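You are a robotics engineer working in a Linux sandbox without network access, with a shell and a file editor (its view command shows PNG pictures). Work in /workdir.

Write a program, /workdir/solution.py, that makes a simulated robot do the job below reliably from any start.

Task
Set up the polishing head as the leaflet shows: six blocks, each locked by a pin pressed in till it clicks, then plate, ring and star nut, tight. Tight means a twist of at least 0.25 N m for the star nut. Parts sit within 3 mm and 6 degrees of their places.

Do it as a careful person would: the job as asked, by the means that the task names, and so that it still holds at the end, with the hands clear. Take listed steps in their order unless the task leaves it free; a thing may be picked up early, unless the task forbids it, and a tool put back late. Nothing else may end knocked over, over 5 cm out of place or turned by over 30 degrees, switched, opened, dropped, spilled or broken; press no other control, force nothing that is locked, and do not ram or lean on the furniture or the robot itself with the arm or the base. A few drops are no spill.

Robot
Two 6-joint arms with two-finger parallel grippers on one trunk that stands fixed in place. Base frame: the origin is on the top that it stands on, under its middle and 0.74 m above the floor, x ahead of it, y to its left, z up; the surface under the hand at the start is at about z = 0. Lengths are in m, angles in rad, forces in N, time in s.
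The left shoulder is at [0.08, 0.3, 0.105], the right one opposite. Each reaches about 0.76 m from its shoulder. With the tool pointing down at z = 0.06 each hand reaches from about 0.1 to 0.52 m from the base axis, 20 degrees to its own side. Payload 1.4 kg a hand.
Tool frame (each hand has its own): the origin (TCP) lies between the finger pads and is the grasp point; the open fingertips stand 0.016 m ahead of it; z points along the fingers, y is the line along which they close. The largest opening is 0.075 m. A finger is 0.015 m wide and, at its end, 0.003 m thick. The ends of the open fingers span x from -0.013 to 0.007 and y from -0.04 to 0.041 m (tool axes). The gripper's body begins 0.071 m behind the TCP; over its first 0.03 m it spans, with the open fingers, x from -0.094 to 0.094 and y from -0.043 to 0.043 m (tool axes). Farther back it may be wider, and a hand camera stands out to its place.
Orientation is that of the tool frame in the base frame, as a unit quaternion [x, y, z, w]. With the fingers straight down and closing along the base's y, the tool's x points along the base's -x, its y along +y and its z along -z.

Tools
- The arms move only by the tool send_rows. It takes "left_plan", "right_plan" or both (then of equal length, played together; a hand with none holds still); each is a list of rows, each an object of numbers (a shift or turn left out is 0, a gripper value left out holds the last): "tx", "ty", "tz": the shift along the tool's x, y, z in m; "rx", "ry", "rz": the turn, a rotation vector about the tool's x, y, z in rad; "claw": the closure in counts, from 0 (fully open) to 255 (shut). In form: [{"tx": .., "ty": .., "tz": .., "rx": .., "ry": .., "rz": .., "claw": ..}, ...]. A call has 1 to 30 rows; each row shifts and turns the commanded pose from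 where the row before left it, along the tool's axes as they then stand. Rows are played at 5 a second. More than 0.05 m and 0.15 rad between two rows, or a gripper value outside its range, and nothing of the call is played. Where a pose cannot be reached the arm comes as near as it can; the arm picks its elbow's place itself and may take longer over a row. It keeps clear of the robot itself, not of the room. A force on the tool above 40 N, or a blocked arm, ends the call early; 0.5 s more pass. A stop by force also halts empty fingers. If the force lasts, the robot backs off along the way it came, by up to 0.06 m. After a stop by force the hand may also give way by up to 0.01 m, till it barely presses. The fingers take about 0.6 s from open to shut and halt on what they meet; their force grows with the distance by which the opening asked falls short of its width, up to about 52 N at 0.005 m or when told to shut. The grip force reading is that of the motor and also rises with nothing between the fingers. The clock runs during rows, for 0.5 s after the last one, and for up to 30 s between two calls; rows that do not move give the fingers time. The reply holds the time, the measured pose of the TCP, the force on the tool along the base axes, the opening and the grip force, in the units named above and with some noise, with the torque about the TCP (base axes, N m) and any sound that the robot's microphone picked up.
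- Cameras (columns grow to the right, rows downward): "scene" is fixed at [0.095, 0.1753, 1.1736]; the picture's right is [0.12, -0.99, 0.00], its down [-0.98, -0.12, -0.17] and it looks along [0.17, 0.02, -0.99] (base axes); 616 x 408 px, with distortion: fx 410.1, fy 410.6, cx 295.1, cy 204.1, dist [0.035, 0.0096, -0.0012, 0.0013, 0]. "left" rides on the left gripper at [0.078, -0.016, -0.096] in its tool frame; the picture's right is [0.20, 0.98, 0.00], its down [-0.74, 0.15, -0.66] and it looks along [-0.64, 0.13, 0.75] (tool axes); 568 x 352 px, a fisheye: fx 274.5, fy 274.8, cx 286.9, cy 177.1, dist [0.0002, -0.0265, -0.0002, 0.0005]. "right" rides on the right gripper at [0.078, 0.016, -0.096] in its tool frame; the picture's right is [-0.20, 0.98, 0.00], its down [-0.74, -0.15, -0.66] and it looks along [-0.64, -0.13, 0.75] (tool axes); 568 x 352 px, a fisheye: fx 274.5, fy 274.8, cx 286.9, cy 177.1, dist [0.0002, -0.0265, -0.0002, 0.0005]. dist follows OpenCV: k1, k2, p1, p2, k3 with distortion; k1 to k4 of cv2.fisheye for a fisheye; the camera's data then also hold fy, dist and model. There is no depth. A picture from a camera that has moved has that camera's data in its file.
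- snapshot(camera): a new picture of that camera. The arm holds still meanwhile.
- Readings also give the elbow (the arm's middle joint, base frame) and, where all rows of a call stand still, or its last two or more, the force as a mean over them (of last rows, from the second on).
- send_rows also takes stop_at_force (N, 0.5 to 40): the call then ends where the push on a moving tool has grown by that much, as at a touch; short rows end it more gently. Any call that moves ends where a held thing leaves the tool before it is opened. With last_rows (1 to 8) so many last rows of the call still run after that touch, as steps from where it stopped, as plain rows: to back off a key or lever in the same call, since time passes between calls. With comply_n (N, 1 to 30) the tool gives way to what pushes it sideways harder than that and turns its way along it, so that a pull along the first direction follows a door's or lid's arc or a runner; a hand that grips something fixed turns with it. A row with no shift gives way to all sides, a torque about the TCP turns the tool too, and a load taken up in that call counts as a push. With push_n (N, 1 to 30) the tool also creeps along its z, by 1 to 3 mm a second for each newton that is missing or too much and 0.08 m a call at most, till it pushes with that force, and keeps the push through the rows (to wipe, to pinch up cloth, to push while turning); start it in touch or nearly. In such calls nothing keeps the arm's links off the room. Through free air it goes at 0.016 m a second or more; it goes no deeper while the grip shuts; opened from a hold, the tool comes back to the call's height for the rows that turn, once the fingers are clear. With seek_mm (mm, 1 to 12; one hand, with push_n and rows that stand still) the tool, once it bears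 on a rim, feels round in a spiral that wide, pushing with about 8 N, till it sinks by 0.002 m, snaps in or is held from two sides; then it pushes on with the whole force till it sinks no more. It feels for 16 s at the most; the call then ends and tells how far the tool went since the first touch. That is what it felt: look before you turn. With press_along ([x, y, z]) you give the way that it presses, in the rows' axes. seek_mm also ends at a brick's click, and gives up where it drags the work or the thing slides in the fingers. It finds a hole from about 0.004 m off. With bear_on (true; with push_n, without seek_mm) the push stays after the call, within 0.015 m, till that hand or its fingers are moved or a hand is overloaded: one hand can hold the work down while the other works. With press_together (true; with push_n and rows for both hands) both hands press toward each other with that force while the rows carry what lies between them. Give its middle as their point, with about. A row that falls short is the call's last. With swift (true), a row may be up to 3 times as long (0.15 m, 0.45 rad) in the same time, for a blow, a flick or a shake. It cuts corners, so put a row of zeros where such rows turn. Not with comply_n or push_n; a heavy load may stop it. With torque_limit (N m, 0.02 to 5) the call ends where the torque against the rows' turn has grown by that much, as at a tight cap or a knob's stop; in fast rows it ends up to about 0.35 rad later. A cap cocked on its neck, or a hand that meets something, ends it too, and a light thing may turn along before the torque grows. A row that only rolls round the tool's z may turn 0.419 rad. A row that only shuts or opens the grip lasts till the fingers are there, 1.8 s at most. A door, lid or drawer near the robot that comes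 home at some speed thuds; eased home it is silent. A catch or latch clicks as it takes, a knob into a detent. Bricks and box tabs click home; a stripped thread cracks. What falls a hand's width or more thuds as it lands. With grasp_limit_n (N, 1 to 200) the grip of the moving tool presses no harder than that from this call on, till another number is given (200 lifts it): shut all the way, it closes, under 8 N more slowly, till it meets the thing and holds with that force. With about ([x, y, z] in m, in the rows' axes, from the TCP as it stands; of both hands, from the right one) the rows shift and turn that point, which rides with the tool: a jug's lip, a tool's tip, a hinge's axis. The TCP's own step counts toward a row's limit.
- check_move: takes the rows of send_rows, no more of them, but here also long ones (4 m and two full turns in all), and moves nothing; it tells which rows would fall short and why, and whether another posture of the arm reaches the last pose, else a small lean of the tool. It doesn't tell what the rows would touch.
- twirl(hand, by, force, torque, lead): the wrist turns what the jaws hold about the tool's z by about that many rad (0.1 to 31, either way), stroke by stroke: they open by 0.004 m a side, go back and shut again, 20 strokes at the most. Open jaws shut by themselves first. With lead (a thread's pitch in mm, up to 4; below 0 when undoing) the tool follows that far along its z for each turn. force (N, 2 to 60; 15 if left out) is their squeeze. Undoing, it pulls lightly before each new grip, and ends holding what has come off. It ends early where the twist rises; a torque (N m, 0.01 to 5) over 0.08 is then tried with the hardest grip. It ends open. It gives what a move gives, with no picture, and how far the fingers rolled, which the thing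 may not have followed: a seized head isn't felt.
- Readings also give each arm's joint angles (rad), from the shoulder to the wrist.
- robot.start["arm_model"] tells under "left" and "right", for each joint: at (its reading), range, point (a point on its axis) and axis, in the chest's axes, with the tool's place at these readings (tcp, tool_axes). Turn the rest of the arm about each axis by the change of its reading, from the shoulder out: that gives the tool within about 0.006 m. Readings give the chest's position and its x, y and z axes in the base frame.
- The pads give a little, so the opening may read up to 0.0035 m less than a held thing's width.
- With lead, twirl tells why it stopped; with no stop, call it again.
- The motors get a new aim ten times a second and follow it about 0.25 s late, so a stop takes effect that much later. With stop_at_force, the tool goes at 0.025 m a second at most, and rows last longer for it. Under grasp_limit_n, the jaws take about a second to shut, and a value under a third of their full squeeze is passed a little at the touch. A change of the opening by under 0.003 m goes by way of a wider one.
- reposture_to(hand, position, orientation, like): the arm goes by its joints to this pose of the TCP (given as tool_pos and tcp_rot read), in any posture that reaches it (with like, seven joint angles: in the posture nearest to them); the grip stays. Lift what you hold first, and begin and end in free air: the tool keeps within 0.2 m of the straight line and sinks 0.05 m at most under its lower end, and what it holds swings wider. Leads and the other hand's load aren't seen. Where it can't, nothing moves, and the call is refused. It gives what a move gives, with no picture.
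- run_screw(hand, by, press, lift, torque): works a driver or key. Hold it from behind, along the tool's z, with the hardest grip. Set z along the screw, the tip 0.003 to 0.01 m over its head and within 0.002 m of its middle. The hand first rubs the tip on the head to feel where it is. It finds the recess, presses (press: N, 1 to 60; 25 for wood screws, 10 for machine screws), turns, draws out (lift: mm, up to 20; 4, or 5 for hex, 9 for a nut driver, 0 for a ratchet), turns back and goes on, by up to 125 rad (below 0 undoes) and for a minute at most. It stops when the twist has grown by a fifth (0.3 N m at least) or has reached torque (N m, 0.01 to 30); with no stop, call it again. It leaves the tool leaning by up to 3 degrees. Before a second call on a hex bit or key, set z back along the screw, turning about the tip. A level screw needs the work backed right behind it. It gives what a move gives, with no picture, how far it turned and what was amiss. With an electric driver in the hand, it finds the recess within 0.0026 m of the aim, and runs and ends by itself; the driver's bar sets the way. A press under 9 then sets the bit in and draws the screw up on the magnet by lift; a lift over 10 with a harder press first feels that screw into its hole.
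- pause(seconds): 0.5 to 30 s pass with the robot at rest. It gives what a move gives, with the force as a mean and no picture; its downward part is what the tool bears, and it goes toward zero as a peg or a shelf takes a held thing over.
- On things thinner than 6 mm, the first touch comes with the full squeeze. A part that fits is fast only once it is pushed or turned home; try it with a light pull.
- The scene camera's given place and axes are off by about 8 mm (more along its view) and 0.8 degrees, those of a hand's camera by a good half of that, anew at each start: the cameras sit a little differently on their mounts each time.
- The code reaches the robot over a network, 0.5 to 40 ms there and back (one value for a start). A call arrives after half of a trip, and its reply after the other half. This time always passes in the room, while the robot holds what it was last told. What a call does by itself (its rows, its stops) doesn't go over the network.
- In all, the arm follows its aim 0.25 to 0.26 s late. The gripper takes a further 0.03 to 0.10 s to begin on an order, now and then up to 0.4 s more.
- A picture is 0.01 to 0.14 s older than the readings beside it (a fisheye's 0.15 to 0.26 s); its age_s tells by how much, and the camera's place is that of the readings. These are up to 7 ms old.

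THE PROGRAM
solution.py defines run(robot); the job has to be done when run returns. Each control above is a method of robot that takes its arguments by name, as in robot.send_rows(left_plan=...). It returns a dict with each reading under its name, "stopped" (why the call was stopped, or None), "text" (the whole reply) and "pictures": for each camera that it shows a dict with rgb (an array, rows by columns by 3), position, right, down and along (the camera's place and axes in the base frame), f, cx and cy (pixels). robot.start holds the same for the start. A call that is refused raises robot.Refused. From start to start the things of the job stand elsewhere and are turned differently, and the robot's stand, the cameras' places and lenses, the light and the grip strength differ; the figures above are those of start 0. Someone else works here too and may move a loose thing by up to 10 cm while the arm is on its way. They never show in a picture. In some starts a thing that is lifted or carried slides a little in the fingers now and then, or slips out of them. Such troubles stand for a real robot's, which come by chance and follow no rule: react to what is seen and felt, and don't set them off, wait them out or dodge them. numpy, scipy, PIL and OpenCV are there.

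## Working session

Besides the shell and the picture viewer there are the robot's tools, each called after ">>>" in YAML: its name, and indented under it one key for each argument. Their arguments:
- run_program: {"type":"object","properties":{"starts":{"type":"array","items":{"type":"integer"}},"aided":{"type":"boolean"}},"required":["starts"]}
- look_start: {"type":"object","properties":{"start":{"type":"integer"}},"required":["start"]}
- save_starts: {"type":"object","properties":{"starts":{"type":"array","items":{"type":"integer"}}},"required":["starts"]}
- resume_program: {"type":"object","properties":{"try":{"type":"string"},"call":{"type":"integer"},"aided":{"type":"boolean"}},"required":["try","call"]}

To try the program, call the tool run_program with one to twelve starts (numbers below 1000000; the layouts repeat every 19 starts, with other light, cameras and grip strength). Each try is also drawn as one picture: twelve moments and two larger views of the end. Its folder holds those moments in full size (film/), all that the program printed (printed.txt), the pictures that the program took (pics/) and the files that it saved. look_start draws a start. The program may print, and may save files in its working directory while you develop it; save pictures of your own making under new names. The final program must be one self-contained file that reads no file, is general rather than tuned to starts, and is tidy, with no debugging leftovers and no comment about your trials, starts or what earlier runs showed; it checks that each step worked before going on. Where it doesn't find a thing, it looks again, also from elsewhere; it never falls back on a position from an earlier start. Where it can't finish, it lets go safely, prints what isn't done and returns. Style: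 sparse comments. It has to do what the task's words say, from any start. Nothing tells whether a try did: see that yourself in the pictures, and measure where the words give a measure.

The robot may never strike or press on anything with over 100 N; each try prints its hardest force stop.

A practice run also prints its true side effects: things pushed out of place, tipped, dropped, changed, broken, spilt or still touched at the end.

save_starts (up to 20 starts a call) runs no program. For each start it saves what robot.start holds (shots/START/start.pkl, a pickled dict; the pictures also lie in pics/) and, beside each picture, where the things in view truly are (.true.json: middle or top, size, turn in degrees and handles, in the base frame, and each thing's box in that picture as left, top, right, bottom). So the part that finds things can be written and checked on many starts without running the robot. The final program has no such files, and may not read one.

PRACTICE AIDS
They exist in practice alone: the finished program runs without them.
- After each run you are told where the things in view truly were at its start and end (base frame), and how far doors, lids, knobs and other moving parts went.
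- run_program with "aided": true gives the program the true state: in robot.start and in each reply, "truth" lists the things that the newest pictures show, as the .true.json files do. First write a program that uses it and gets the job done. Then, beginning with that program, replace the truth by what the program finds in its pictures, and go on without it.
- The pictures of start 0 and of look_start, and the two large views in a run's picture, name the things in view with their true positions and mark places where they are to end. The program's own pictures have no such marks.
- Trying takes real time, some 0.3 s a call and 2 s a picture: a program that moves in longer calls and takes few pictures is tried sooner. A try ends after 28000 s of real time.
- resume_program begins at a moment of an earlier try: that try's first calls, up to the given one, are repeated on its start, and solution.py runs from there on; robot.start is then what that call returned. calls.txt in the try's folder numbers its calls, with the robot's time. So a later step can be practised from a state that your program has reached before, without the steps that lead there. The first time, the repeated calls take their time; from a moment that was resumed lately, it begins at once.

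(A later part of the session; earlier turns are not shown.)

```bash
cd /workdir; cat src/b_vision.py src/c_shapes.py src/d_estimate.py
```

```text
# ---------------------------------------------------------------- pictures

# Weights on red, green and blue that are high inside a surface of that finish and low around it.
FINISH = {
    'blue': (-1.0, 0.0, 1.0), 'steel': (1.0, 0.0, -1.0), 'red': (1.0, -0.8, -0.2), 'yellow': (0.5, 0.4, -0.9),
    'amber': (0.3, 0.0, -1.0), 'black': (-0.33, -0.34, -0.33), 'any': (0.0, 0.0, 0.0),
}


class View:
    """One picture with its lens; points are given in the camera's frame."""

    def __init__(self, picture):
        self.rgb = np.asarray(picture['rgb'], np.float32)[..., :3]
        self.h, self.w = self.rgb.shape[:2]
        U, _, V = np.linalg.svd(np.c_[picture['right'], picture['down'], picture['along']])
        self.given = frame(U @ V, picture['position'])
        self.f = np.array([picture['f'], picture.get('fy', picture['f'])], float)
        self.c = np.array([picture['cx'], picture['cy']], float)
        self.k = np.r_[np.asarray(picture.get('dist', ()), float), np.zeros(5)]
        self.fisheye = picture.get('model') == 'fisheye'

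    def project(self, X):
        k = self.k
        if self.fisheye:
            r = np.hypot(X[:, 0], X[:, 1]) + 1e-12
            t = np.arctan2(r, X[:, 2])
            u = t * t
            return X[:, :2] * (t * (1 + u * (k[0] + u * (k[1] + u * (k[2] + u * k[3])))) / r)[:, None] * self.f + self.c
        x, y = (X[:, :2] / np.maximum(X[:, 2:], 0.02)).T
        u = x * x + y * y
        g = 1 + u * (k[0] + u * (k[1] + u * k[4]))
        return np.c_[x * g + 2 * k[2] * x * y + k[3] * (u + 2 * x * x),
                     y * g + 2 * k[3] * x * y + k[2] * (u + 2 * y * y)] * self.f + self.c

    def rays(self, uv):
        uv = np.asarray(uv, float).reshape(-1, 2)
        m, k = (uv - self.c) / self.f, self.k
        if self.fisheye:
            d = np.linalg.norm(m, axis=1) + 1e-12
            t = d
            for _ in range(8):
                u = t * t
                t = d / (1 + u * (k[0] + u * (k[1] + u * (k[2] + u * k[3]))))
            return np.c_[m * (np.sin(t) / d)[:, None], np.cos(t)]
        X = np.c_[m, np.ones(len(m))]
        for _ in range(6):
            X[:, :2] += (uv - self.project(X)) / self.f
        return unit(X)

    def shows(self, X, border=4):
        uv = self.project(X)
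        inside = (uv > border).all(1) & (uv < [self.w - 1 - border, self.h - 1 - border]).all(1)
        return inside & (unit(X)[:, 2] > 0.5)

    def colours(self, uv):
        flat = uv.reshape(-1, uv.shape[-2], 2).astype(np.float32)
        out = cv2.remap(self.rgb, flat[..., 0], flat[..., 1], cv2.INTER_CUBIC, borderMode=cv2.BORDER_REPLICATE)
        return out.reshape(uv.shape[:-1] + (3,))

    def find_edges(self, uv, normal, weights, reach):
        """Offset along each normal to where the weighted colour falls most steeply, and that fall."""
        s = np.arange(-reach - 1.5, reach + 1.51, 0.5)
        along = np.c_[-normal[:, 1], normal[:, 0]][:, None]
        at = uv[:, None] + s[None, :, None] * normal[:, None]
        profile = sum(self.colours(at + k * along) for k in (-1, 0, 1)) / 3
        change, s = profile[:, :-3] - profile[:, 3:], (s[:-3] + s[3:]) / 2
        fall = np.where(weights.any(1)[:, None], np.einsum('ijk,ik->ij', change, weights), np.linalg.norm(change, axis=2))
        a, b, c = fall[:, :-2], fall[:, 1:-1], fall[:, 2:]
        merit = b * ((b >= a) & (b > c)) * np.exp(-0.5 * (s[1:-1] / (reach + 0.5)) ** 2)
        k, i = np.arange(len(uv)), merit.argmax(1)
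        a, b, c = a[k, i], b[k, i], c[k, i]
        return s[i + 1] + np.clip(0.25 * (a - c) / np.minimum(a - 2 * b + c, -1e-6), -0.25, 0.25), b * (merit[k, i] > 0)


class Piece:
    """A convex solid. Its outline is matched where it lies at or above the height `above`."""

    def __init__(self, points, finish=None, above=-1.0, hole=False):
        self.points, self.finish, self.above, self.hole = np.asarray(points, float), finish, above, hole
        self.planes = np.unique(ConvexHull(self.points).equations.round(7), axis=0)
        self.low, self.high = self.points.min(0)[:, None], self.points.max(0)[:, None]
        self.centre = (self.low + self.high)[:, 0] / 2
        self.radius = np.linalg.norm(self.points - self.centre, axis=1).max()

    def outline(self, eye, spacing):
        """Points on the outline seen from the eye, with their tangents and outward directions."""
        n = self.planes[np.argmax(self.planes[:, :3] @ eye + self.planes[:, 3]), :3]
        d = self.points - eye
        a = unit(np.cross(n, [0.36, 0.48, 0.8]))
        flat = d / np.maximum(-d @ n, 1e-4)[:, None] @ np.c_[a, np.cross(n, a)]
        i = cv2.convexHull(((flat - flat.mean(0)) * 1000).astype(np.float32), returnPoints=False)[:, 0]
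        j = np.roll(i, -1)
        arc = np.linalg.norm(unit(d[j]) - unit(d[i]), axis=1) + 1e-9
        ends = np.cumsum(arc)
        s = np.arange(spacing / 2, ends[-1], spacing)
        k = np.searchsorted(ends, s)
        left = (ends[k] - s) / arc[k]
        out = unit(np.cross(d[i], d[j]))
        out *= -np.sign(out @ (self.points.mean(0) - eye))[:, None]
        corners = ends[(out * np.roll(out, -1, 0)).sum(1) < 0.75]
        smooth = (abs(wrap(s[:, None] - corners, ends[-1])) > 0.006).all(1)
        X = self.points[i[k]] * left[:, None] + self.points[j[k]] * (1 - left[:, None])
        keep = smooth & (X[:, 2] >= self.above - 1e-6)
        self.last = (i[k][keep], j[k][keep], left[keep])  #DEV
        return X[keep], unit(self.points[j[k]] - self.points[i[k]])[keep], out[k][keep]

    def entry(self, eye, directions):
        """Distance from the eye at which each ray enters the solid, infinite for a miss."""
        to = self.centre - eye
        along = directions @ to
        near = np.flatnonzero((to @ to - along ** 2 < self.radius ** 2) & (along > -self.radius))
        t = np.full(len(directions), np.inf)
        if len(near):
            slope = directions[near] @ self.planes[:, :3].T
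            hit = -(self.planes[:, :3] @ eye + self.planes[:, 3]) / np.where(abs(slope) < 1e-9, 1e-9, slope)
            enter = np.where(slope < 0, hit, 0).max(1)
            t[near] = np.where(enter < np.where(slope >= 0, hit, np.inf).min(1), enter, np.inf)
        return t

    def gap(self, X):
        """Lower bound of the distance from points to the solid, negative inside."""
        return (X @ self.planes[:, :3].T + self.planes[:, 3]).max(1)


def placed(pieces, T):
    return [(piece, T) for piece in pieces]


def edge_samples(view, T, pieces, scene, spacing=3.0, clearance=2.5):
    """Outline points of the pieces at pose T that are in view and hidden by nothing in the scene."""
    eye = inv(T)[:3, 3]
    shown = [piece for piece in pieces if piece.finish and not (piece.hole and eye[2] < piece.centre[2] + 0.02)]
    parts = [piece.outline(eye, spacing / view.f[0]) for piece in shown]
    X, tangent, out = (np.vstack(column) for column in zip(*parts))
    owner = np.concatenate([np.full(len(part[0]), k) for k, part in enumerate(parts)])
    Y = apply(T, X)
    ok = view.shows(Y)
    index = np.flatnonzero(ok)
    X, Y, tangent, out, owner = X[ok], Y[ok], tangent[ok] @ T[:3, :3].T, out[ok] @ T[:3, :3].T, owner[ok]
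    n, depth = len(X), np.linalg.norm(Y, axis=1)
    rays = np.vstack([unit(unit(Y) + k * clearance / view.f[0] * out) for k in (-1, 1)])
    finish = np.array([piece.finish for piece in shown])[owner]
    hole = np.array([piece.hole for piece in shown])[owner]
    ok = np.ones(n, bool)
    for piece, P in placed(pieces, T) + scene:
        if piece.hole:
            continue
        t = piece.entry(inv(P)[:3, 3], rays @ P[:3, :3])
        other = owner != (shown.index(piece) if P is T and piece in shown else -1)
        front = np.minimum(t[:n], t[n:]) < depth * (1 - 0.02 * hole) - 2.5 * MM
        blends = (finish == piece.finish) | ((finish == 'steel') & (piece.finish != 'blue'))
        ok &= ~(other & (front | (blends & np.isfinite(t[n:]) & ~hole)))
    Y, tangent, out = Y[ok], tangent[ok], out[ok]
    uv = view.project(Y)
    step = unit(view.project(Y + 1e-4 * tangent) - uv)
    normal = np.c_[-step[:, 1], step[:, 0]]
    normal *= np.sign((normal * (view.project(Y + 1e-4 * out) - uv)).sum(1))[:, None]
    return SimpleNamespace(X=X[ok], uv=uv, normal=normal, tangent=tangent, out=out, finish=finish[ok], hole=hole[ok],
                           index=index[ok], shown=shown)


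def match_edges(view, samples, reach, least=7.0):
    """Model points that found an edge, and the planes through the camera on which these edges lie."""
    if len(samples.X) == 0:
        return np.zeros(0, bool), np.zeros((0, 3))
    weights = np.array([FINISH[name] for name in samples.finish])
    offset, fall = view.find_edges(samples.uv, samples.normal, weights, reach)
    planes = unit(np.cross(view.rays(samples.uv + offset[:, None] * samples.normal), samples.tangent))
    planes *= np.sign((planes * samples.out).sum(1))[:, None]
    return fall > least, planes


def fit_pose(view, pieces, T0, spread, scene=(), reaches=(6, 3, 2), start=None):
    """Pose in the camera's frame that lays the outlines on the picture's edges.

    spread: what the guess T0 may be off by, as six deviations or a covariance in the thing's own frame."""
    spread = np.asarray(spread, float)
    W = np.diag(spread ** -2.0) if spread.ndim == 1 else np.linalg.inv(spread)
    T = T0 if start is None else start
    fit = SimpleNamespace(T=T, share=0.0, count=0, seen=0, info=np.zeros((6, 6)), strain=0.0)
    for reach in reaches:
        samples = edge_samples(view, T, pieces, list(scene), 3.0 if reach < 8 else 5.0)
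        found, planes = match_edges(view, samples, reach)
        if found.sum() < 8:
            return fit
        X, planes, scale = samples.X[found], planes[found], max(0.45, reach / 3.5)
        for step in range(5):
            Y = apply(T, X)
            gain = view.f[0] / np.linalg.norm(Y, axis=1)
            r = (planes * Y).sum(1) * gain
            local = planes @ T[:3, :3]
            J = np.c_[local, np.cross(X, local)] * gain[:, None]
            soft = scale * (2 if step < 2 else 1)
            w = 0.25 / scale ** 2 / (1 + (r / soft) ** 2) ** 1.5
            info = J.T @ (J * w[:, None])
            T = T @ twist(-np.linalg.solve(info + W, J.T @ (w * r) + W @ untwist(inv(T0) @ T)))
    good = abs(r) < 0.9
    off = untwist(inv(T0) @ T)
    return SimpleNamespace(T=T, share=good.sum() / len(found), count=int(good.sum()), seen=len(found), info=info,
                           strain=float(np.sqrt(off @ W @ off)), samples=samples, found=found, planes=planes, r=r)


# ---------------------------------------------------------------- shapes (given in mm)

DISC_TOP, DISC_RADIUS, SLOT_RADIUS, SOCKET_RADIUS = 31.5 * MM, 143 * MM, 82 * MM, 129.74 * MM
SOCKET_TOP, STUD_TOP, PEG_LENGTH = 11.26 * MM, 47.3 * MM, 9.07 * MM


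def turned(profile, sides=32, at=(0, 0)):
    a = np.arange(sides) * 2 * np.pi / sides
    return np.vstack([np.c_[at[0] + r * np.cos(a), at[1] + r * np.sin(a), np.full(sides, z)] for r, z in profile]) * MM


def wedge(x0, w0, x1, w1, z0, z1):
    return np.array([[x, s * w, z] for x, w in ((x0, w0), (x1, w1)) for s in (-1, 1) for z in (z0, z1)]) * MM


def bore(radius, z, at=(0, 0)):
    return Piece(turned([(radius, z - 0.01), (radius, z)], 24, at), 'black', hole=True)


def head_pieces():
    pieces = [Piece(turned([(143, -10), (143, 0)], 120), 'blue', 0),
              Piece(turned([(43.33, 0), (43.33, 7.41)], 60), 'steel', 7.41 * MM),
              Piece(turned([(5.9, 0), (5.9, 47.3)], 12))]
    for k in range(6):
        A = upright([0, 0, 0], k * np.pi / 3)
        at = 129.74 * A[:2, 0]
        pieces += [Piece(turned([(9.02, 0), (9.02, 11.26)], 32, at), 'steel', SOCKET_TOP), bore(4.0, 11.26, at)]
        for side in (-1, 1):
            rail = [[x, side * y + w, z] for x, y in ((52.17, 21.18), (117.88, 27.23)) for w in (-1.78, 1.78) for z in (0, 8.76)]
            pieces.append(Piece(apply(A, np.array(rail) * MM), 'steel', 8.76 * MM))
    return pieces


def nut_pieces():
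    lobes = [Piece(turned([(4.6, 0), (4.6, 15.3), (3.9, 16)], 20, 16.5 * rz(k * np.pi / 3)[:2, 0]), 'black') for k in range(6)]
    return [Piece(turned([(16.1, 0), (16.1, 16)], 48), 'black')] + lobes


SHAPES = {
    'head': head_pieces(),
    'block': [Piece(wedge(-38, 17.78, 38, 24.67, 0, 10.24), 'black'), Piece(wedge(-27.7, 18.1, 27.7, 21.1, 10.24, 57.25), 'red')],
    'pin': [Piece(turned([(3.5, 0), (3.5, 9.07)], 12)), Piece(turned([(13.5, 9.07), (13.5, 11.67), (8.93, 14)]), 'yellow'),
            Piece(turned([(8.93, 14), (8.9, 30.7), (8.06, 32.66), (6.1, 33.5)]), 'yellow')],
    'plate': [Piece(turned([(51, 0), (51, 3.5)], 64), 'any'), Piece(turned([(18, 3.5), (18, 16)])), bore(6.45, 16)],
    'ring': [Piece(turned([(19.8, 0), (19.8, 10.9)], 48), 'amber'), bore(6.2, 10.9)],
    'nut': nut_pieces(),
}

# One finger, level by level from its tip: z, back edge, inner face and outer face. Its front edge is straight.
FINGER = [(13.4, -3.5, -0.65, 1.95), (6.5, -12.1, -0.25, 3.3), (-3.8, -22.2, 0.35, 4.3), (-41, -55.4, 2.5, 19.75), (-71, -94, 2.5, 32)]


def finger_levels(width, side):
    return np.array([[[x, side * (width / MM / 2 + y), z] for x, y in
                      ((6.3 + z / 64, inner), (6.3 + z / 64, outer), (back, 0.4 * inner + 0.6 * outer), (back, inner))]
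                     for z, back, inner, outer in FINGER]) * MM


@functools.cache
def finger_pieces(width):
    pieces = [Piece(wedge(-94, 60, 8, 60, -101, -60))]
    for side in (-1, 1):
        levels = finger_levels(width, side)
        pieces += [Piece(np.vstack(levels[k:k + 2]), 'black', -39 * MM) for k in range(len(levels) - 1)]
    return pieces


def box_points(low, high, spacing):
    axes = [np.linspace(a, b, int((b - a) / spacing) + 2) for a, b in zip(low, high)]
    X = np.array(list(itertools.product(*axes)))
    return X[((X == low) | (X == high)).any(1)] * MM


@functools.cache
def hand_points(hand, width):
    """Points all over the fingers, the gripper's body, its camera and the wrist, in the tool's frame."""
    points = [box_points((-94, -45, -101), (8, 45, -65), 18), box_points((-80, -36, -260), (-8, 36, -101), 40),
              box_points((60, -17, -130), (96, 17, -78), 16) - [0, 16 * MM * SIDE[hand], 0]]
    for side in (-1, 1):
        levels = finger_levels(width, side)
        levels[0, :, 2] = 15 * MM
        for low, high in zip(levels, levels[1:]):
            for share in np.linspace(0, 1, int((low[0, 2] - high[0, 2]) / (5 * MM)) + 1, endpoint=False):
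                ring = low + share * (high - low)
                points.append(np.linspace(ring[1], ring[2], int((ring[1, 0] - ring[2, 0]) / (10 * MM)) + 2))
                points.append(ring[[0, 3]])
    return np.vstack(points)


@functools.cache
def load_points(kind):
    points = []
    for piece in SHAPES[kind]:
        corners = piece.points[::1 if len(piece.points) < 10 else 3]
        pairs = itertools.combinations(corners, 2) if len(corners) == 8 else []
        points += [corners] + [np.linspace(a, b, 8) for a, b in pairs]
    return np.vstack(points)
# ---------------------------------------------------------------- what is known, and how well

def spread(sideways, height, lean, yaw):
    """Six deviations of a pose from mm and degrees."""
    return np.array([sideways * MM, sideways * MM, height * MM, lean * DEG, lean * DEG, yaw * DEG])


class Estimate:
    """One Kalman filter over the errors of the arms, the cameras and the things."""

    def __init__(self):
        self.P, self.nodes = np.zeros((0, 0)), []

    def add(self, node, deviations):
        node.estimate, node.span = self, slice(len(self.P), len(self.P) + len(deviations))
        self.P = np.pad(self.P, (0, len(deviations)))
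        self.nodes.append(node)
        self.loosen(node.span, deviations)

    def loosen(self, span, deviations, keep=1.0):
        """Keeps that share of these errors and adds new ones."""
        self.P[span] *= keep
        self.P[:, span] *= keep
        self.P[span, span] += np.diag(np.square(deviations))

    def update(self, H, info, pull, certain=True):
        PH = self.P @ H.T
        gain = PH @ np.linalg.inv(np.eye(len(H)) + info @ H @ PH)
        step = gain @ pull
        if certain:
            self.P -= gain @ info @ PH.T
            self.P = (self.P + self.P.T) / 2
        for node in self.nodes:
            node.nudge(step[node.span])


class Body:
    """Something whose pose is estimated, lying on the table or riding on a parent."""

    def __init__(self, estimate, T, deviations, parent=None, kind=None):
        self.T, self.parent, self.kind = T, parent, kind
        estimate.add(self, deviations)

    @property
    def pose(self):
        return self.T if self.parent is None else self.parent.pose @ self.T

    @property
    def pieces(self):
        return finger_pieces(round(self.parent.width, 4)) if self.kind == 'fingers' else SHAPES[self.kind]

    def carried(self):
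        if self.parent is None:
            return np.zeros((6, len(self.estimate.P)))
        return adjoint(inv(self.T)) @ self.parent.jacobian()

    def jacobian(self):
        J = self.carried()
        J[:, self.span] += np.eye(6)
        return J

    def nudge(self, step):
        self.T = self.T @ twist(step)

    def loosen(self, deviations):
        self.estimate.loosen(self.span, deviations)

    def put(self, T, deviations, parent=None):
        self.T, self.parent = T, parent
        self.estimate.loosen(self.span, deviations, keep=0.0)

    def attach(self, parent):
        pose, J, A = self.pose, self.jacobian(), np.eye(len(self.estimate.P))
        self.T, self.parent = pose if parent is None else inv(parent.pose) @ pose, parent
        A[self.span] = J - self.carried()
        self.estimate.P = A @ self.estimate.P @ A.T
```

```bash
cd /workdir; cat src/f_scene.py src/g_plan.py
```

```text
# ---------------------------------------------------------------- keeping track of the things

ON_TABLE = {'head': spread(10, 1, 0.15, 6), 'block': spread(10, 0.3, 0.2, 12), 'pin': spread(10, 0.3, 0.5, 0),
            'plate': spread(10, 0.3, 0.2, 0), 'ring': spread(10, 0.3, 0.2, 0), 'nut': spread(10, 0.3, 0.2, 15)}
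EDGE_BIAS = 0.15


@functools.cache
def box_of(kind):
    return np.min([piece.low for piece in SHAPES[kind]], 0), np.max([piece.high for piece in SHAPES[kind]], 0)


@functools.cache
def bounds(kind):
    centre = np.mean(box_of(kind), 0)[:, 0]
    return centre, max(np.linalg.norm(piece.points - centre, axis=1).max() for piece in SHAPES[kind])


class Scene:
    def __init__(self, robot):
        self.robot, self.estimate = robot, Estimate()
        self.arms = {hand: Arm(robot, self.estimate, hand) for hand in SIDE}
        self.things, self.head = [], None

    def add(self, kind, T):
        thing = Body(self.estimate, T, ON_TABLE[kind], kind=kind)
        thing.place, thing.done = None, False
        self.things.append(thing)
        if kind == 'head':
            self.head = thing
        return thing

    def in_front(self, camera, thing, Z):
        """Pieces of other things that may hide this one or lie right behind it."""
        back, pieces = inv(camera.pose), []
        centre, radius = bounds(thing.kind) if thing.kind in SHAPES else (np.zeros(3), 0.0)
        centre = apply(Z, centre)
        for other in self.things if radius else []:
            P = back @ other.pose
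            middle, size = bounds(other.kind)
            middle = apply(P, middle)
            angle = np.arccos(np.clip(unit(middle) @ unit(centre), -1, 1))
            if other is not thing and angle < 1.3 * (size / np.linalg.norm(middle) + radius / np.linalg.norm(centre)):
                pieces += placed(other.pieces, P)
        if camera.parent and radius:
            pieces += placed(camera.parent.fingers.pieces, inv(camera.T))
        return pieces

    def fit(self, view, camera, thing, start=None):
        """Fits a thing's outline near where it is expected, or near a start pose in the camera's frame."""
        Z = inv(camera.pose) @ thing.pose
        H = thing.jacobian() - adjoint(inv(Z)) @ camera.jacobian()
        S = H @ self.estimate.P @ H.T + np.diag(spread(0.1, 0.1, 0.05, 0.05) ** 2)
        radius = bounds(thing.kind)[1] if thing.kind in SHAPES else 0.04
        scale = view.f[0] / np.linalg.norm(Z[:3, 3])
        blur = scale * np.sqrt(np.trace(S[:3, :3]) + radius ** 2 * np.trace(S[3:, 3:]) / 2)
        reach = np.clip(1.5 * blur, 3.5, max(3.5, min(0.55 * radius * scale, 36))) if start is None else 5
        reaches = [int(r + 0.5) for r in np.geomspace(reach, 2, int(np.log(reach / 2) / 0.45) + 2)]
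        pieces, others = thing.pieces, self.in_front(camera, thing, Z if start is None else start)
        if thing.kind == 'head' and reach > 13:
            start = fit_pose(view, pieces[:2], Z, S, others, [r for r in reaches if r > 9], start).T
            reaches = [12, 8, 5, 3, 2]
        fit = fit_pose(view, pieces, Z, S, others, reaches, start)
        ray = unit(inv(Z)[:3, 3])
        noise = np.diag(spread(0.1, 0.1, 0.1, 0.1) ** 2 * (25 if thing.kind == 'fingers' else 1))
        noise[:3, :3] += (EDGE_BIAS / scale) ** 2 * (np.eye(3) + np.outer(ray, ray) * (view.f[0] / scale / radius) ** 2)
        soften = np.linalg.inv(np.eye(6) + fit.info @ noise)
        fit.update = H, soften @ fit.info, soften @ (fit.info + np.linalg.inv(S)) @ untwist(inv(Z) @ fit.T)
        fit.moved = np.linalg.norm(rotvec(Z[:3, :3].T @ fit.T[:3, :3])) > 2 * DEG and thing.kind == 'head'
        fit.good = fit.count >= 14 and fit.share > (0.45 if thing.kind == 'head' else 0.6) and fit.strain < 6
        return fit

    def measure(self, view, camera, thing, start=None):
        fit = self.fit(view, camera, thing, start)
        if fit.good and fit.moved:
            self.estimate.update(*fit.update, certain=False)
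            fit = self.fit(view, camera, thing)
        if fit.good:
            self.estimate.update(*fit.update)
        return fit

    def picture(self, name):
        return View(self.robot.snapshot(camera=name)['pictures'][name])

    def look(self, arm, view=None):
        """Takes a picture with the hand's camera and refits all that it shows; returns each thing's fit."""
        view = view or self.picture(arm.hand)
        if arm.width > 0.05 and not arm.held and np.trace(self.estimate.P[arm.camera.span, arm.camera.span][:3, :3]) > MM ** 2:
            self.measure(view, arm.camera, arm.fingers)
        self.head.loosen(spread(0.1, 0, 0, 0.05))
        if arm.held:
            arm.held.loosen(spread(0.3, 0.3, 0.5, 0.5))
        back, fits = inv(arm.camera.pose), {}
        for thing in sorted(self.things, key=lambda t: (t is not self.head, np.linalg.norm(apply(back, t.pose[:3, 3])))):
            centre, radius = bounds(thing.kind)
            centre = apply(back @ thing.pose, centre)
            if np.linalg.norm(centre) < min(0.6, 22 * radius) and unit(centre)[2] > 0.55 - radius / np.linalg.norm(centre):
                fits[thing] = self.measure(view, arm.camera, thing)
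        if arm.held and fits[arm.held].seen >= 20 and not fits[arm.held].good:
            fits[arm.held] = self.refit_held(view, arm)
        return fits

    def refit_held(self, view, arm):
        """Looks for a thing that has slid or swung in the fingers."""
        thing, starts = arm.held, []
        thing.loosen(spread(3, 3, 6, 6))
        for swing, slide in itertools.product((0, -10, 10, -22, 22), (0, 5, 11)):
            starts.append(inv(arm.camera.T) @ frame(ry(swing * DEG), PAD + slide * MM * UP) @ shift(*-PAD) @ thing.T)
        fit = max((self.fit(view, arm.camera, thing, start) for start in starts), key=lambda fit: fit.good * fit.count)
        if fit.good:
            self.estimate.update(*fit.update, certain=False)
        return self.measure(view, arm.camera, thing)

    def clearance(self, points, skip=(), far=0.03):
        """Least distance from these points to the things, up to `far`."""
        least, points = far, np.ascontiguousarray(points.T)
        low, high = points.min(1), points.max(1)
        for thing in self.things:
            T, (centre, radius) = thing.pose, bounds(thing.kind)
            centre = apply(T, centre)
            if thing in skip or np.maximum(low - centre, centre - high).max() > radius + least:
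                continue
            X = T[:3, :3].T @ (points - T[:3, 3:])
            corners = box_of(thing.kind)
            X = X[:, ((X > corners[0] - least) & (X < corners[1] + least)).all(0)]
            for piece in thing.pieces if X.size else []:
                near = X[:, ((X > piece.low - least) & (X < piece.high + least)).all(0)]
                if near.size and not piece.hole:
                    least = min(least, piece.gap(near.T).min())
        return least
# ---------------------------------------------------------------- grips and ways

PAD = np.array([1.0, 0.0, 9.0]) * MM
TOE = np.array([-38.0, 0.0, 0.0]) * MM
TRAVEL_HEIGHT = 0.112
ANY_TURN = np.array([upright([0, 0, 0], k * 12 * DEG) for k in range(30)])
TURNS = {'block': ANY_TURN[:1], 'nut': ANY_TURN[::5]}
RELAY_COST = 8.0
LEAN = {'pin': 13, 'plate': -9, 'ring': -12, 'nut': -12}


def places(kind):
    """Where the things of a kind belong, in the head's frame."""
    if kind in ('block', 'pin'):
        seat = shift(SLOT_RADIUS) if kind == 'block' else shift(SOCKET_RADIUS, 0, SOCKET_TOP - PEG_LENGTH)
        return [upright([0, 0, 0], k * 60 * DEG) @ seat for k in range(6)]
    return [shift(0, 0, {'plate': 10.2, 'ring': 26.2, 'nut': 37.0}[kind] * MM)]


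def toe_down(out, height, angle):
    """A block's pose in its slot, drawn outward and standing on the edge of its narrow end (mm, mm, degrees)."""
    return shift(out * MM, 0, height * MM) @ frame(ry(-angle * DEG), TOE) @ shift(*-TOE)


def mouth(kind):
    """How far above its place a round part first meets the socket or the stud."""
    return PEG_LENGTH if kind == 'pin' else STUD_TOP - places(kind)[0][2, 3]


def at_mouth(kind, heading, ahead, aside, height, lean=1.0):
    """A round part's pose at the mouth of its place (mm), leaning so that an edge dips in as it slides along the heading."""
    turn = upright([0, 0, 0], heading)
    return shift(0, 0, mouth(kind)) @ turn @ frame(ry(lean * LEAN[kind] * DEG), np.array([ahead, aside, height]) * MM) @ inv(turn)


def approach(kind, at, pose, heading):
    """Two poses through which a thing comes to the place `at`, where it ends turned as `pose`."""
    if kind == 'block':
        return pose @ toe_down(22, 17, 14), pose @ toe_down(0, 2, 12)
    hover = shift(8 * MM * (kind == 'pin'), 0, mouth(kind) + (22 if kind == 'plate' else 14) * MM)
    return at @ hover @ inv(at) @ pose, pose @ at_mouth(kind, heading, -2, 0, -1)


@functools.cache
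def grips(kind):
    """Tool poses in a thing's frame, each with the width that it grips."""
    heights, holds, tilts = {
        'block': ([38], [(0, 40), (90, 55.4), (180, 40), (270, 55.4)], (-25, -12, 0, 10, 20, 30)),
        'pin': ([24, 29], [(0, 17.8)], (-12, 0, 8, 15, 22, 30)),
        'plate': ([12.5], [(0, 36)], (0, 8, 15, 22, 30)),
        'ring': ([10], [(0, 40)], (-12, 0, 8, 15, 22, 30)),
        'nut': ([10.5], [(0, 37.8)], (0, 8, 15, 22, 30)),
    }[kind]
    return [SimpleNamespace(T=tool([0, 0, height * MM], yaw * DEG, tilt * DEG) @ shift(*-PAD), width=width * MM,
                            cost=((tilt - 8) / 25) ** 2 + 0.3 * heights.index(height))
            for height in heights for yaw, width in holds for tilt in tilts]


def body_gap(arm, q):
    """Room between the hand and the robot's own base and pole, both as read and as it truly stands."""
    T, base = fk(q, arm.hand), arm_base(arm.hand)[:2]
    if min(np.linalg.norm(T[:2, 3] - base), np.linalg.norm(T[:2, 3])) > 0.27:
        return 0.1
    gaps = []
    for pose, slack in ((T, 0.0), (fk(arm.true_joints(q), arm.hand), 0.012)):
        X = apply(pose, hand_points(arm.hand, OPEN)[::2])
        gaps += [slack + (np.linalg.norm(X[:, :2] - base, axis=1) - 0.078 + np.maximum(X[:, 2] - 0.15, 0)).min(),
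                 slack + (np.linalg.norm(X[:, :2], axis=1) - np.where(X[:, 2] < 0.07, 0.08, 0.055)).min()]
    return min(gaps)


def strain(arm, T):
    """How awkward the arm's posture is for tool poses; infinite where it cannot take them."""
    q = arm.joints_for(T)
    room = np.minimum(q - LOW, HIGH - q)
    room[..., 2] = np.minimum(room[..., 2], (q[..., 2] - ELBOW_BEND - 12 * DEG) / 2)
    cost = 3 * np.exp(-room / (6 * DEG)).sum(-1) + 0.15 * q[..., 5] ** 2 + q[..., 4] ** 2
    return np.where(room.min(-1) > 2.5 * DEG, cost, np.inf)


def twirl_strain(arm, T):
    """The worst strain on turning the tool by a good stroke either way about its own axis."""
    return np.max([strain(arm, T @ upright([0, 0, 0], turn * DEG)) for turn in (-40, 0, 40)], 0)


def reachable(arm, T):
    return strain(arm, T) < np.inf and body_gap(arm, arm.joints_for(T)) > 0


def ladder(arm, T, height, upright_for=0.02):
    """Poses rising from T. Higher up the tool leans as far as it must to stay in reach."""
    poses, lean = [T], 0.0
    outward = T[:3, 3] - arm_base(arm.hand)
    axis = unit(np.cross(outward, UP))
    for rise in np.linspace(0, height, int(height / 0.012) + 2)[1:]:
        for change in sorted(np.arange(-9, 9.1, 1.5) * DEG, key=abs) if rise > upright_for else [0.0]:
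            pose = frame(rot((lean + change) * axis) @ T[:3, :3], T[:3, 3] + rise * UP)
            if reachable(arm, pose):
                poses.append(pose)
                lean += change
                break
        else:
            return None
    return poses


class Planner:
    def __init__(self, scene):
        self.scene, self.barred = scene, []

    def way_up(self, arm, thing, T, hold, width, loaded):
        way = ladder(arm, T, max(0.03, TRAVEL_HEIGHT - (T @ inv(hold))[2, 3]))
        moving = hand_points(arm.hand, width)
        if loaded:
            moving = np.vstack([moving, apply(inv(hold), load_points(thing.kind))])
        if way and self.scene.clearance(np.vstack([apply(P, moving) for P in way[1:]]), [thing, self.scene.head], MM) > 0.5 * MM:
            return way

    def stance(self, arm, thing, at, hold, width, entering=False, near=None, rough=False):
        """The best tool pose for a thing at a pose, held as `hold` says. Unless rough, with a clear way in and out."""
        if np.linalg.norm(at[:2, 3] - arm_base(arm.hand)[:2]) > 0.66:
            return None
        kind, width, options, best = thing.kind, round(min(width, OPEN), 3), [], None
        poses = at @ (ANY_TURN if entering and kind == 'nut' else TURNS.get(kind, ANY_TURN))
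        for quarter in range(4 if entering and kind != 'block' else 1):
            heading = np.arctan2(-hold[1, 0], -hold[0, 0]) + quarter * np.pi / 2
            tools = np.stack([poses, *(approach(kind, at, poses, heading) if entering else ())], 1) @ hold
            costs = strain(arm, tools).max(1) + 0.8 * (quarter % 2)
            if entering and kind == 'nut':
                costs += twirl_strain(arm, tools[:, 0]).min()
            if near is not None:
                costs += 3 * np.arccos(np.clip(((tools[:, 0, :3, :3] * near[:3, :3]).sum((1, 2)) - 1) / 2, -1, 1))
            options += zip(costs, poses, tools, itertools.repeat(heading))
        for cost, pose, tools, heading in sorted(options, key=lambda option: option[0]):
            limit, T = best.cost - (0.6 if rough else 0.1) if best else np.inf, tools[0]
            if cost >= limit:
                break
            if any(arm is other and np.linalg.norm(untwist(inv(T) @ P) / spread(15, 15, 6, 12)) < 1 for other, P in self.barred):
                continue
            X = np.vstack([apply(P, hand_points(arm.hand, width)) for P in tools[::2]])
            gap = self.scene.clearance(X, [thing], 0.012)
            cost += 6 * np.exp(-gap / (2.5 * MM))
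            if gap < 0.5 * MM or X[:, 2].min() < MM or cost >= limit or not all(reachable(arm, P) for P in tools):
                continue
            if entering:
                sight = np.linspace((tools[-1] @ inv(hold))[:3, 3] + 0.01 * UP, (tools[-1] @ arm.camera.T)[:3, 3], 14)
                cost += 1.0 * (self.scene.clearance(sight, [thing, self.scene.head], MM) < 0)
            way = cost < limit and (rough or self.way_up(arm, thing, T, hold, width, not entering))
            if way and entering and not rough:
                way = self.way_up(arm, thing, tools[1], hold, width, True)
            if way:
                best = SimpleNamespace(cost=cost, T=T, pose=pose, heading=heading, way=way, gap=gap, width=width)
        return best

    def taking(self, arm, thing, grip, at=None, near=None, rough=False):
        options = []
        for play, extra in ((0.026, 0.0), (0.012, 1.0)):
            found = self.stance(arm, thing, thing.pose if at is None else at, grip.T, grip.width + play, False, near, rough)
            if found:
                found.cost += extra
                options.append(found)
                if found.gap > 5 * MM:
                    break
        return min(options, key=lambda found: found.cost, default=None)

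    def fitting(self, arm, thing, place, hold, width, near=None, rough=False):
        if thing.kind == 'nut' and lean_of(hold @ frame(DOWN, np.zeros(3))) > 7 * DEG:
            return None
        return self.stance(arm, thing, self.scene.head.pose @ places(thing.kind)[place], hold, width + 0.007, True, near, rough)

    def next_move(self, kind):
        """The thing to move next, its arm and grip, and its goal: a place on the head or a spot on the way there."""
        things = [thing for thing in self.scene.things if thing.kind == kind and thing.place is None]
        taken = [thing.place for thing in self.scene.things if thing.kind == kind]
        free = [k for k in range(len(places(kind))) if k not in taken]
        hands = list(itertools.product(self.scene.arms.values(), grips(kind)))

        @functools.cache
        def cost(taking, index, k, rough):
            arm, grip = hands[k]
            found = (self.taking(arm, things[index], grip, rough=rough) if taking else
                     self.fitting(arm, things[0], free[index], grip.T, grip.width, rough=rough))
            return found.cost + grip.cost / 2 if found else np.inf

        if not things:
            return None
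        take = np.array([[cost(True, i, k, True) for k in range(len(hands))] for i in range(len(things))])
        fit = np.array([[cost(False, j, k, True) for k in range(len(hands))] for j in range(len(free))])
        relay_cost = np.full((len(take), len(fit)), RELAY_COST)
        while True:
            direct = take[:, None] + fit[None]
            relayed = take.min(1)[:, None] + fit.min(1)[None] + relay_cost
            total = np.minimum(direct.min(2), relayed)
            pairs = [pair for pair in zip(*linear_sum_assignment(np.minimum(total, 3 * RELAY_COST + 20))) if total[pair] < np.inf]
            if not pairs:
                return None
            i, j = min(pairs, key=lambda pair: (relayed[pair] < direct[pair].min(), -fit[pair[1]].min()))
            if relayed[i, j] < direct[i, j].min():
                givers, takers = ([hands[k] for k in np.argsort(row)[:5] if row[k] < row.min() + 2] for row in (take[i], fit[j]))
                move = self.relay(things[i], givers, takers)
                if move:
                    return move
                relay_cost[i, j] = np.inf
            else:
                k = direct[i, j].argmin()
                take[i, k], fit[j, k] = cost(True, i, k, False), cost(False, j, k, False)
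                if take[i, k] + fit[j, k] < direct[i, j, k] + 0.3:
                    return SimpleNamespace(thing=things[i], arm=hands[k][0], grip=hands[k][1], place=free[j], spot=None)

    def free_spots(self, thing):
        others = [other for other in self.scene.things if other is not thing]
        radius = np.linalg.norm(load_points(thing.kind)[:, :2], axis=1).max()
        disc = turned([(0, 6), (radius / MM / 2, 6), (radius / MM, 6), (radius / MM, 25)], 12)
        for x, y in itertools.product(np.arange(0.1, 0.5, 0.02), np.arange(-0.5, 0.6, 0.02)):
            room = min(np.hypot(x, y) - 0.09, np.hypot(x - 0.06, abs(y) - 0.3) - 0.13, np.hypot(*self.scene.head.pose[:2, 3] - [x, y]) - DISC_RADIUS) - radius
            if room > 0.012:
                room = min(room, self.scene.clearance(disc + [x, y, 0], [thing], 0.035))
                if room > 0.012 and others:
                    yield np.array([x, y, 0.0]), 3 * np.exp(-(room - 0.012) / 0.008)

    def relay(self, thing, givers, takers):
        """A spot on the table where one of the first grips can leave the thing for one of the second."""
        def rough(hands, at):
            def turns(arm):
                outward = at[:3, 3] - arm_base(arm.hand)
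                return [0.0] if thing.kind == 'block' else np.arctan2(outward[1], outward[0]) + np.array([0, -1.4, 1.4])
            return min(strain(arm, np.array([at @ upright([0, 0, 0], turn) @ grip.T for turn in turns(arm)])).min() for arm, grip in hands)

        spots = []
        for p, cost in self.free_spots(thing):
            reach = [min(np.linalg.norm(p[:2] - arm_base(arm.hand)[:2]) for arm, _ in hands) for hands in (givers, takers)]
            if max(reach) < 0.58:
                spots.append((cost + sum(((r - 0.33) / 0.12) ** 2 for r in reach) + np.linalg.norm(p - thing.pose[:3, 3]), cost, p))
        options = []
        for _, cost, p in sorted(spots, key=lambda spot: spot[0])[:25 if thing.kind == 'block' else 80]:
            for yaw in np.arange(12) * 30 * DEG if thing.kind == 'block' else [0.0]:
                at = upright(p, yaw)
                options.append((cost + rough(givers, at) + rough(takers, at), cost, at))
        best = None
        for estimate, cost, at in sorted(options, key=lambda option: option[0])[:12]:
            if estimate >= (best.cost if best else np.inf):
                break
            give, take = ([(found.cost, arm, grip) for arm, grip in hands for found in [self.taking(arm, thing, grip, at)] if found]
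                          for hands in (givers, takers))
            if give and take:
                first, arm, grip = min(give, key=lambda option: option[0])
                cost += first + min(option[0] for option in take)
                if cost < (best.cost if best else np.inf):
                    best = SimpleNamespace(thing=thing, arm=arm, grip=grip, place=None, spot=at, cost=cost)
        return best

    def route(self, arm, start, goal):
        """A joint path that keeps the hand and its load clear of everything."""
        moving, middle = arm.outline(), (start + goal) / 2
        detours = [[]] + [[np.r_[middle[0], lift, elbow, np.pi - lift - elbow - 0.3, middle[4:]]] for lift, elbow in ((0.15, 1.5), (0.0, 1.35))]
        for detour in detours:
            corners, path = [start] + detour + [goal], []
            for a, b in zip(corners, corners[1:]):
                n = int(np.max(abs(b - a) / [0.07, 0.07, 0.08, 0.09, 0.09, 0.11])) + 2
                path += [a + (b - a) * (1 - np.cos(angle)) / 2 for angle in np.linspace(0, np.pi, n + 1)[1:]]
            gaps = []
            for q in [start] + path:
                X = apply(fk(arm.true_joints(q), arm.hand), moving)
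                gaps.append(min(self.scene.clearance(X, [arm.held], 0.015), X[:, 2].min(), body_gap(arm, q) + 0.012))
            if min(gaps) >= min(0.012, gaps[0], gaps[-1]):
                return path
        raise Trouble(f'no clear way for the {arm.hand} arm')
```

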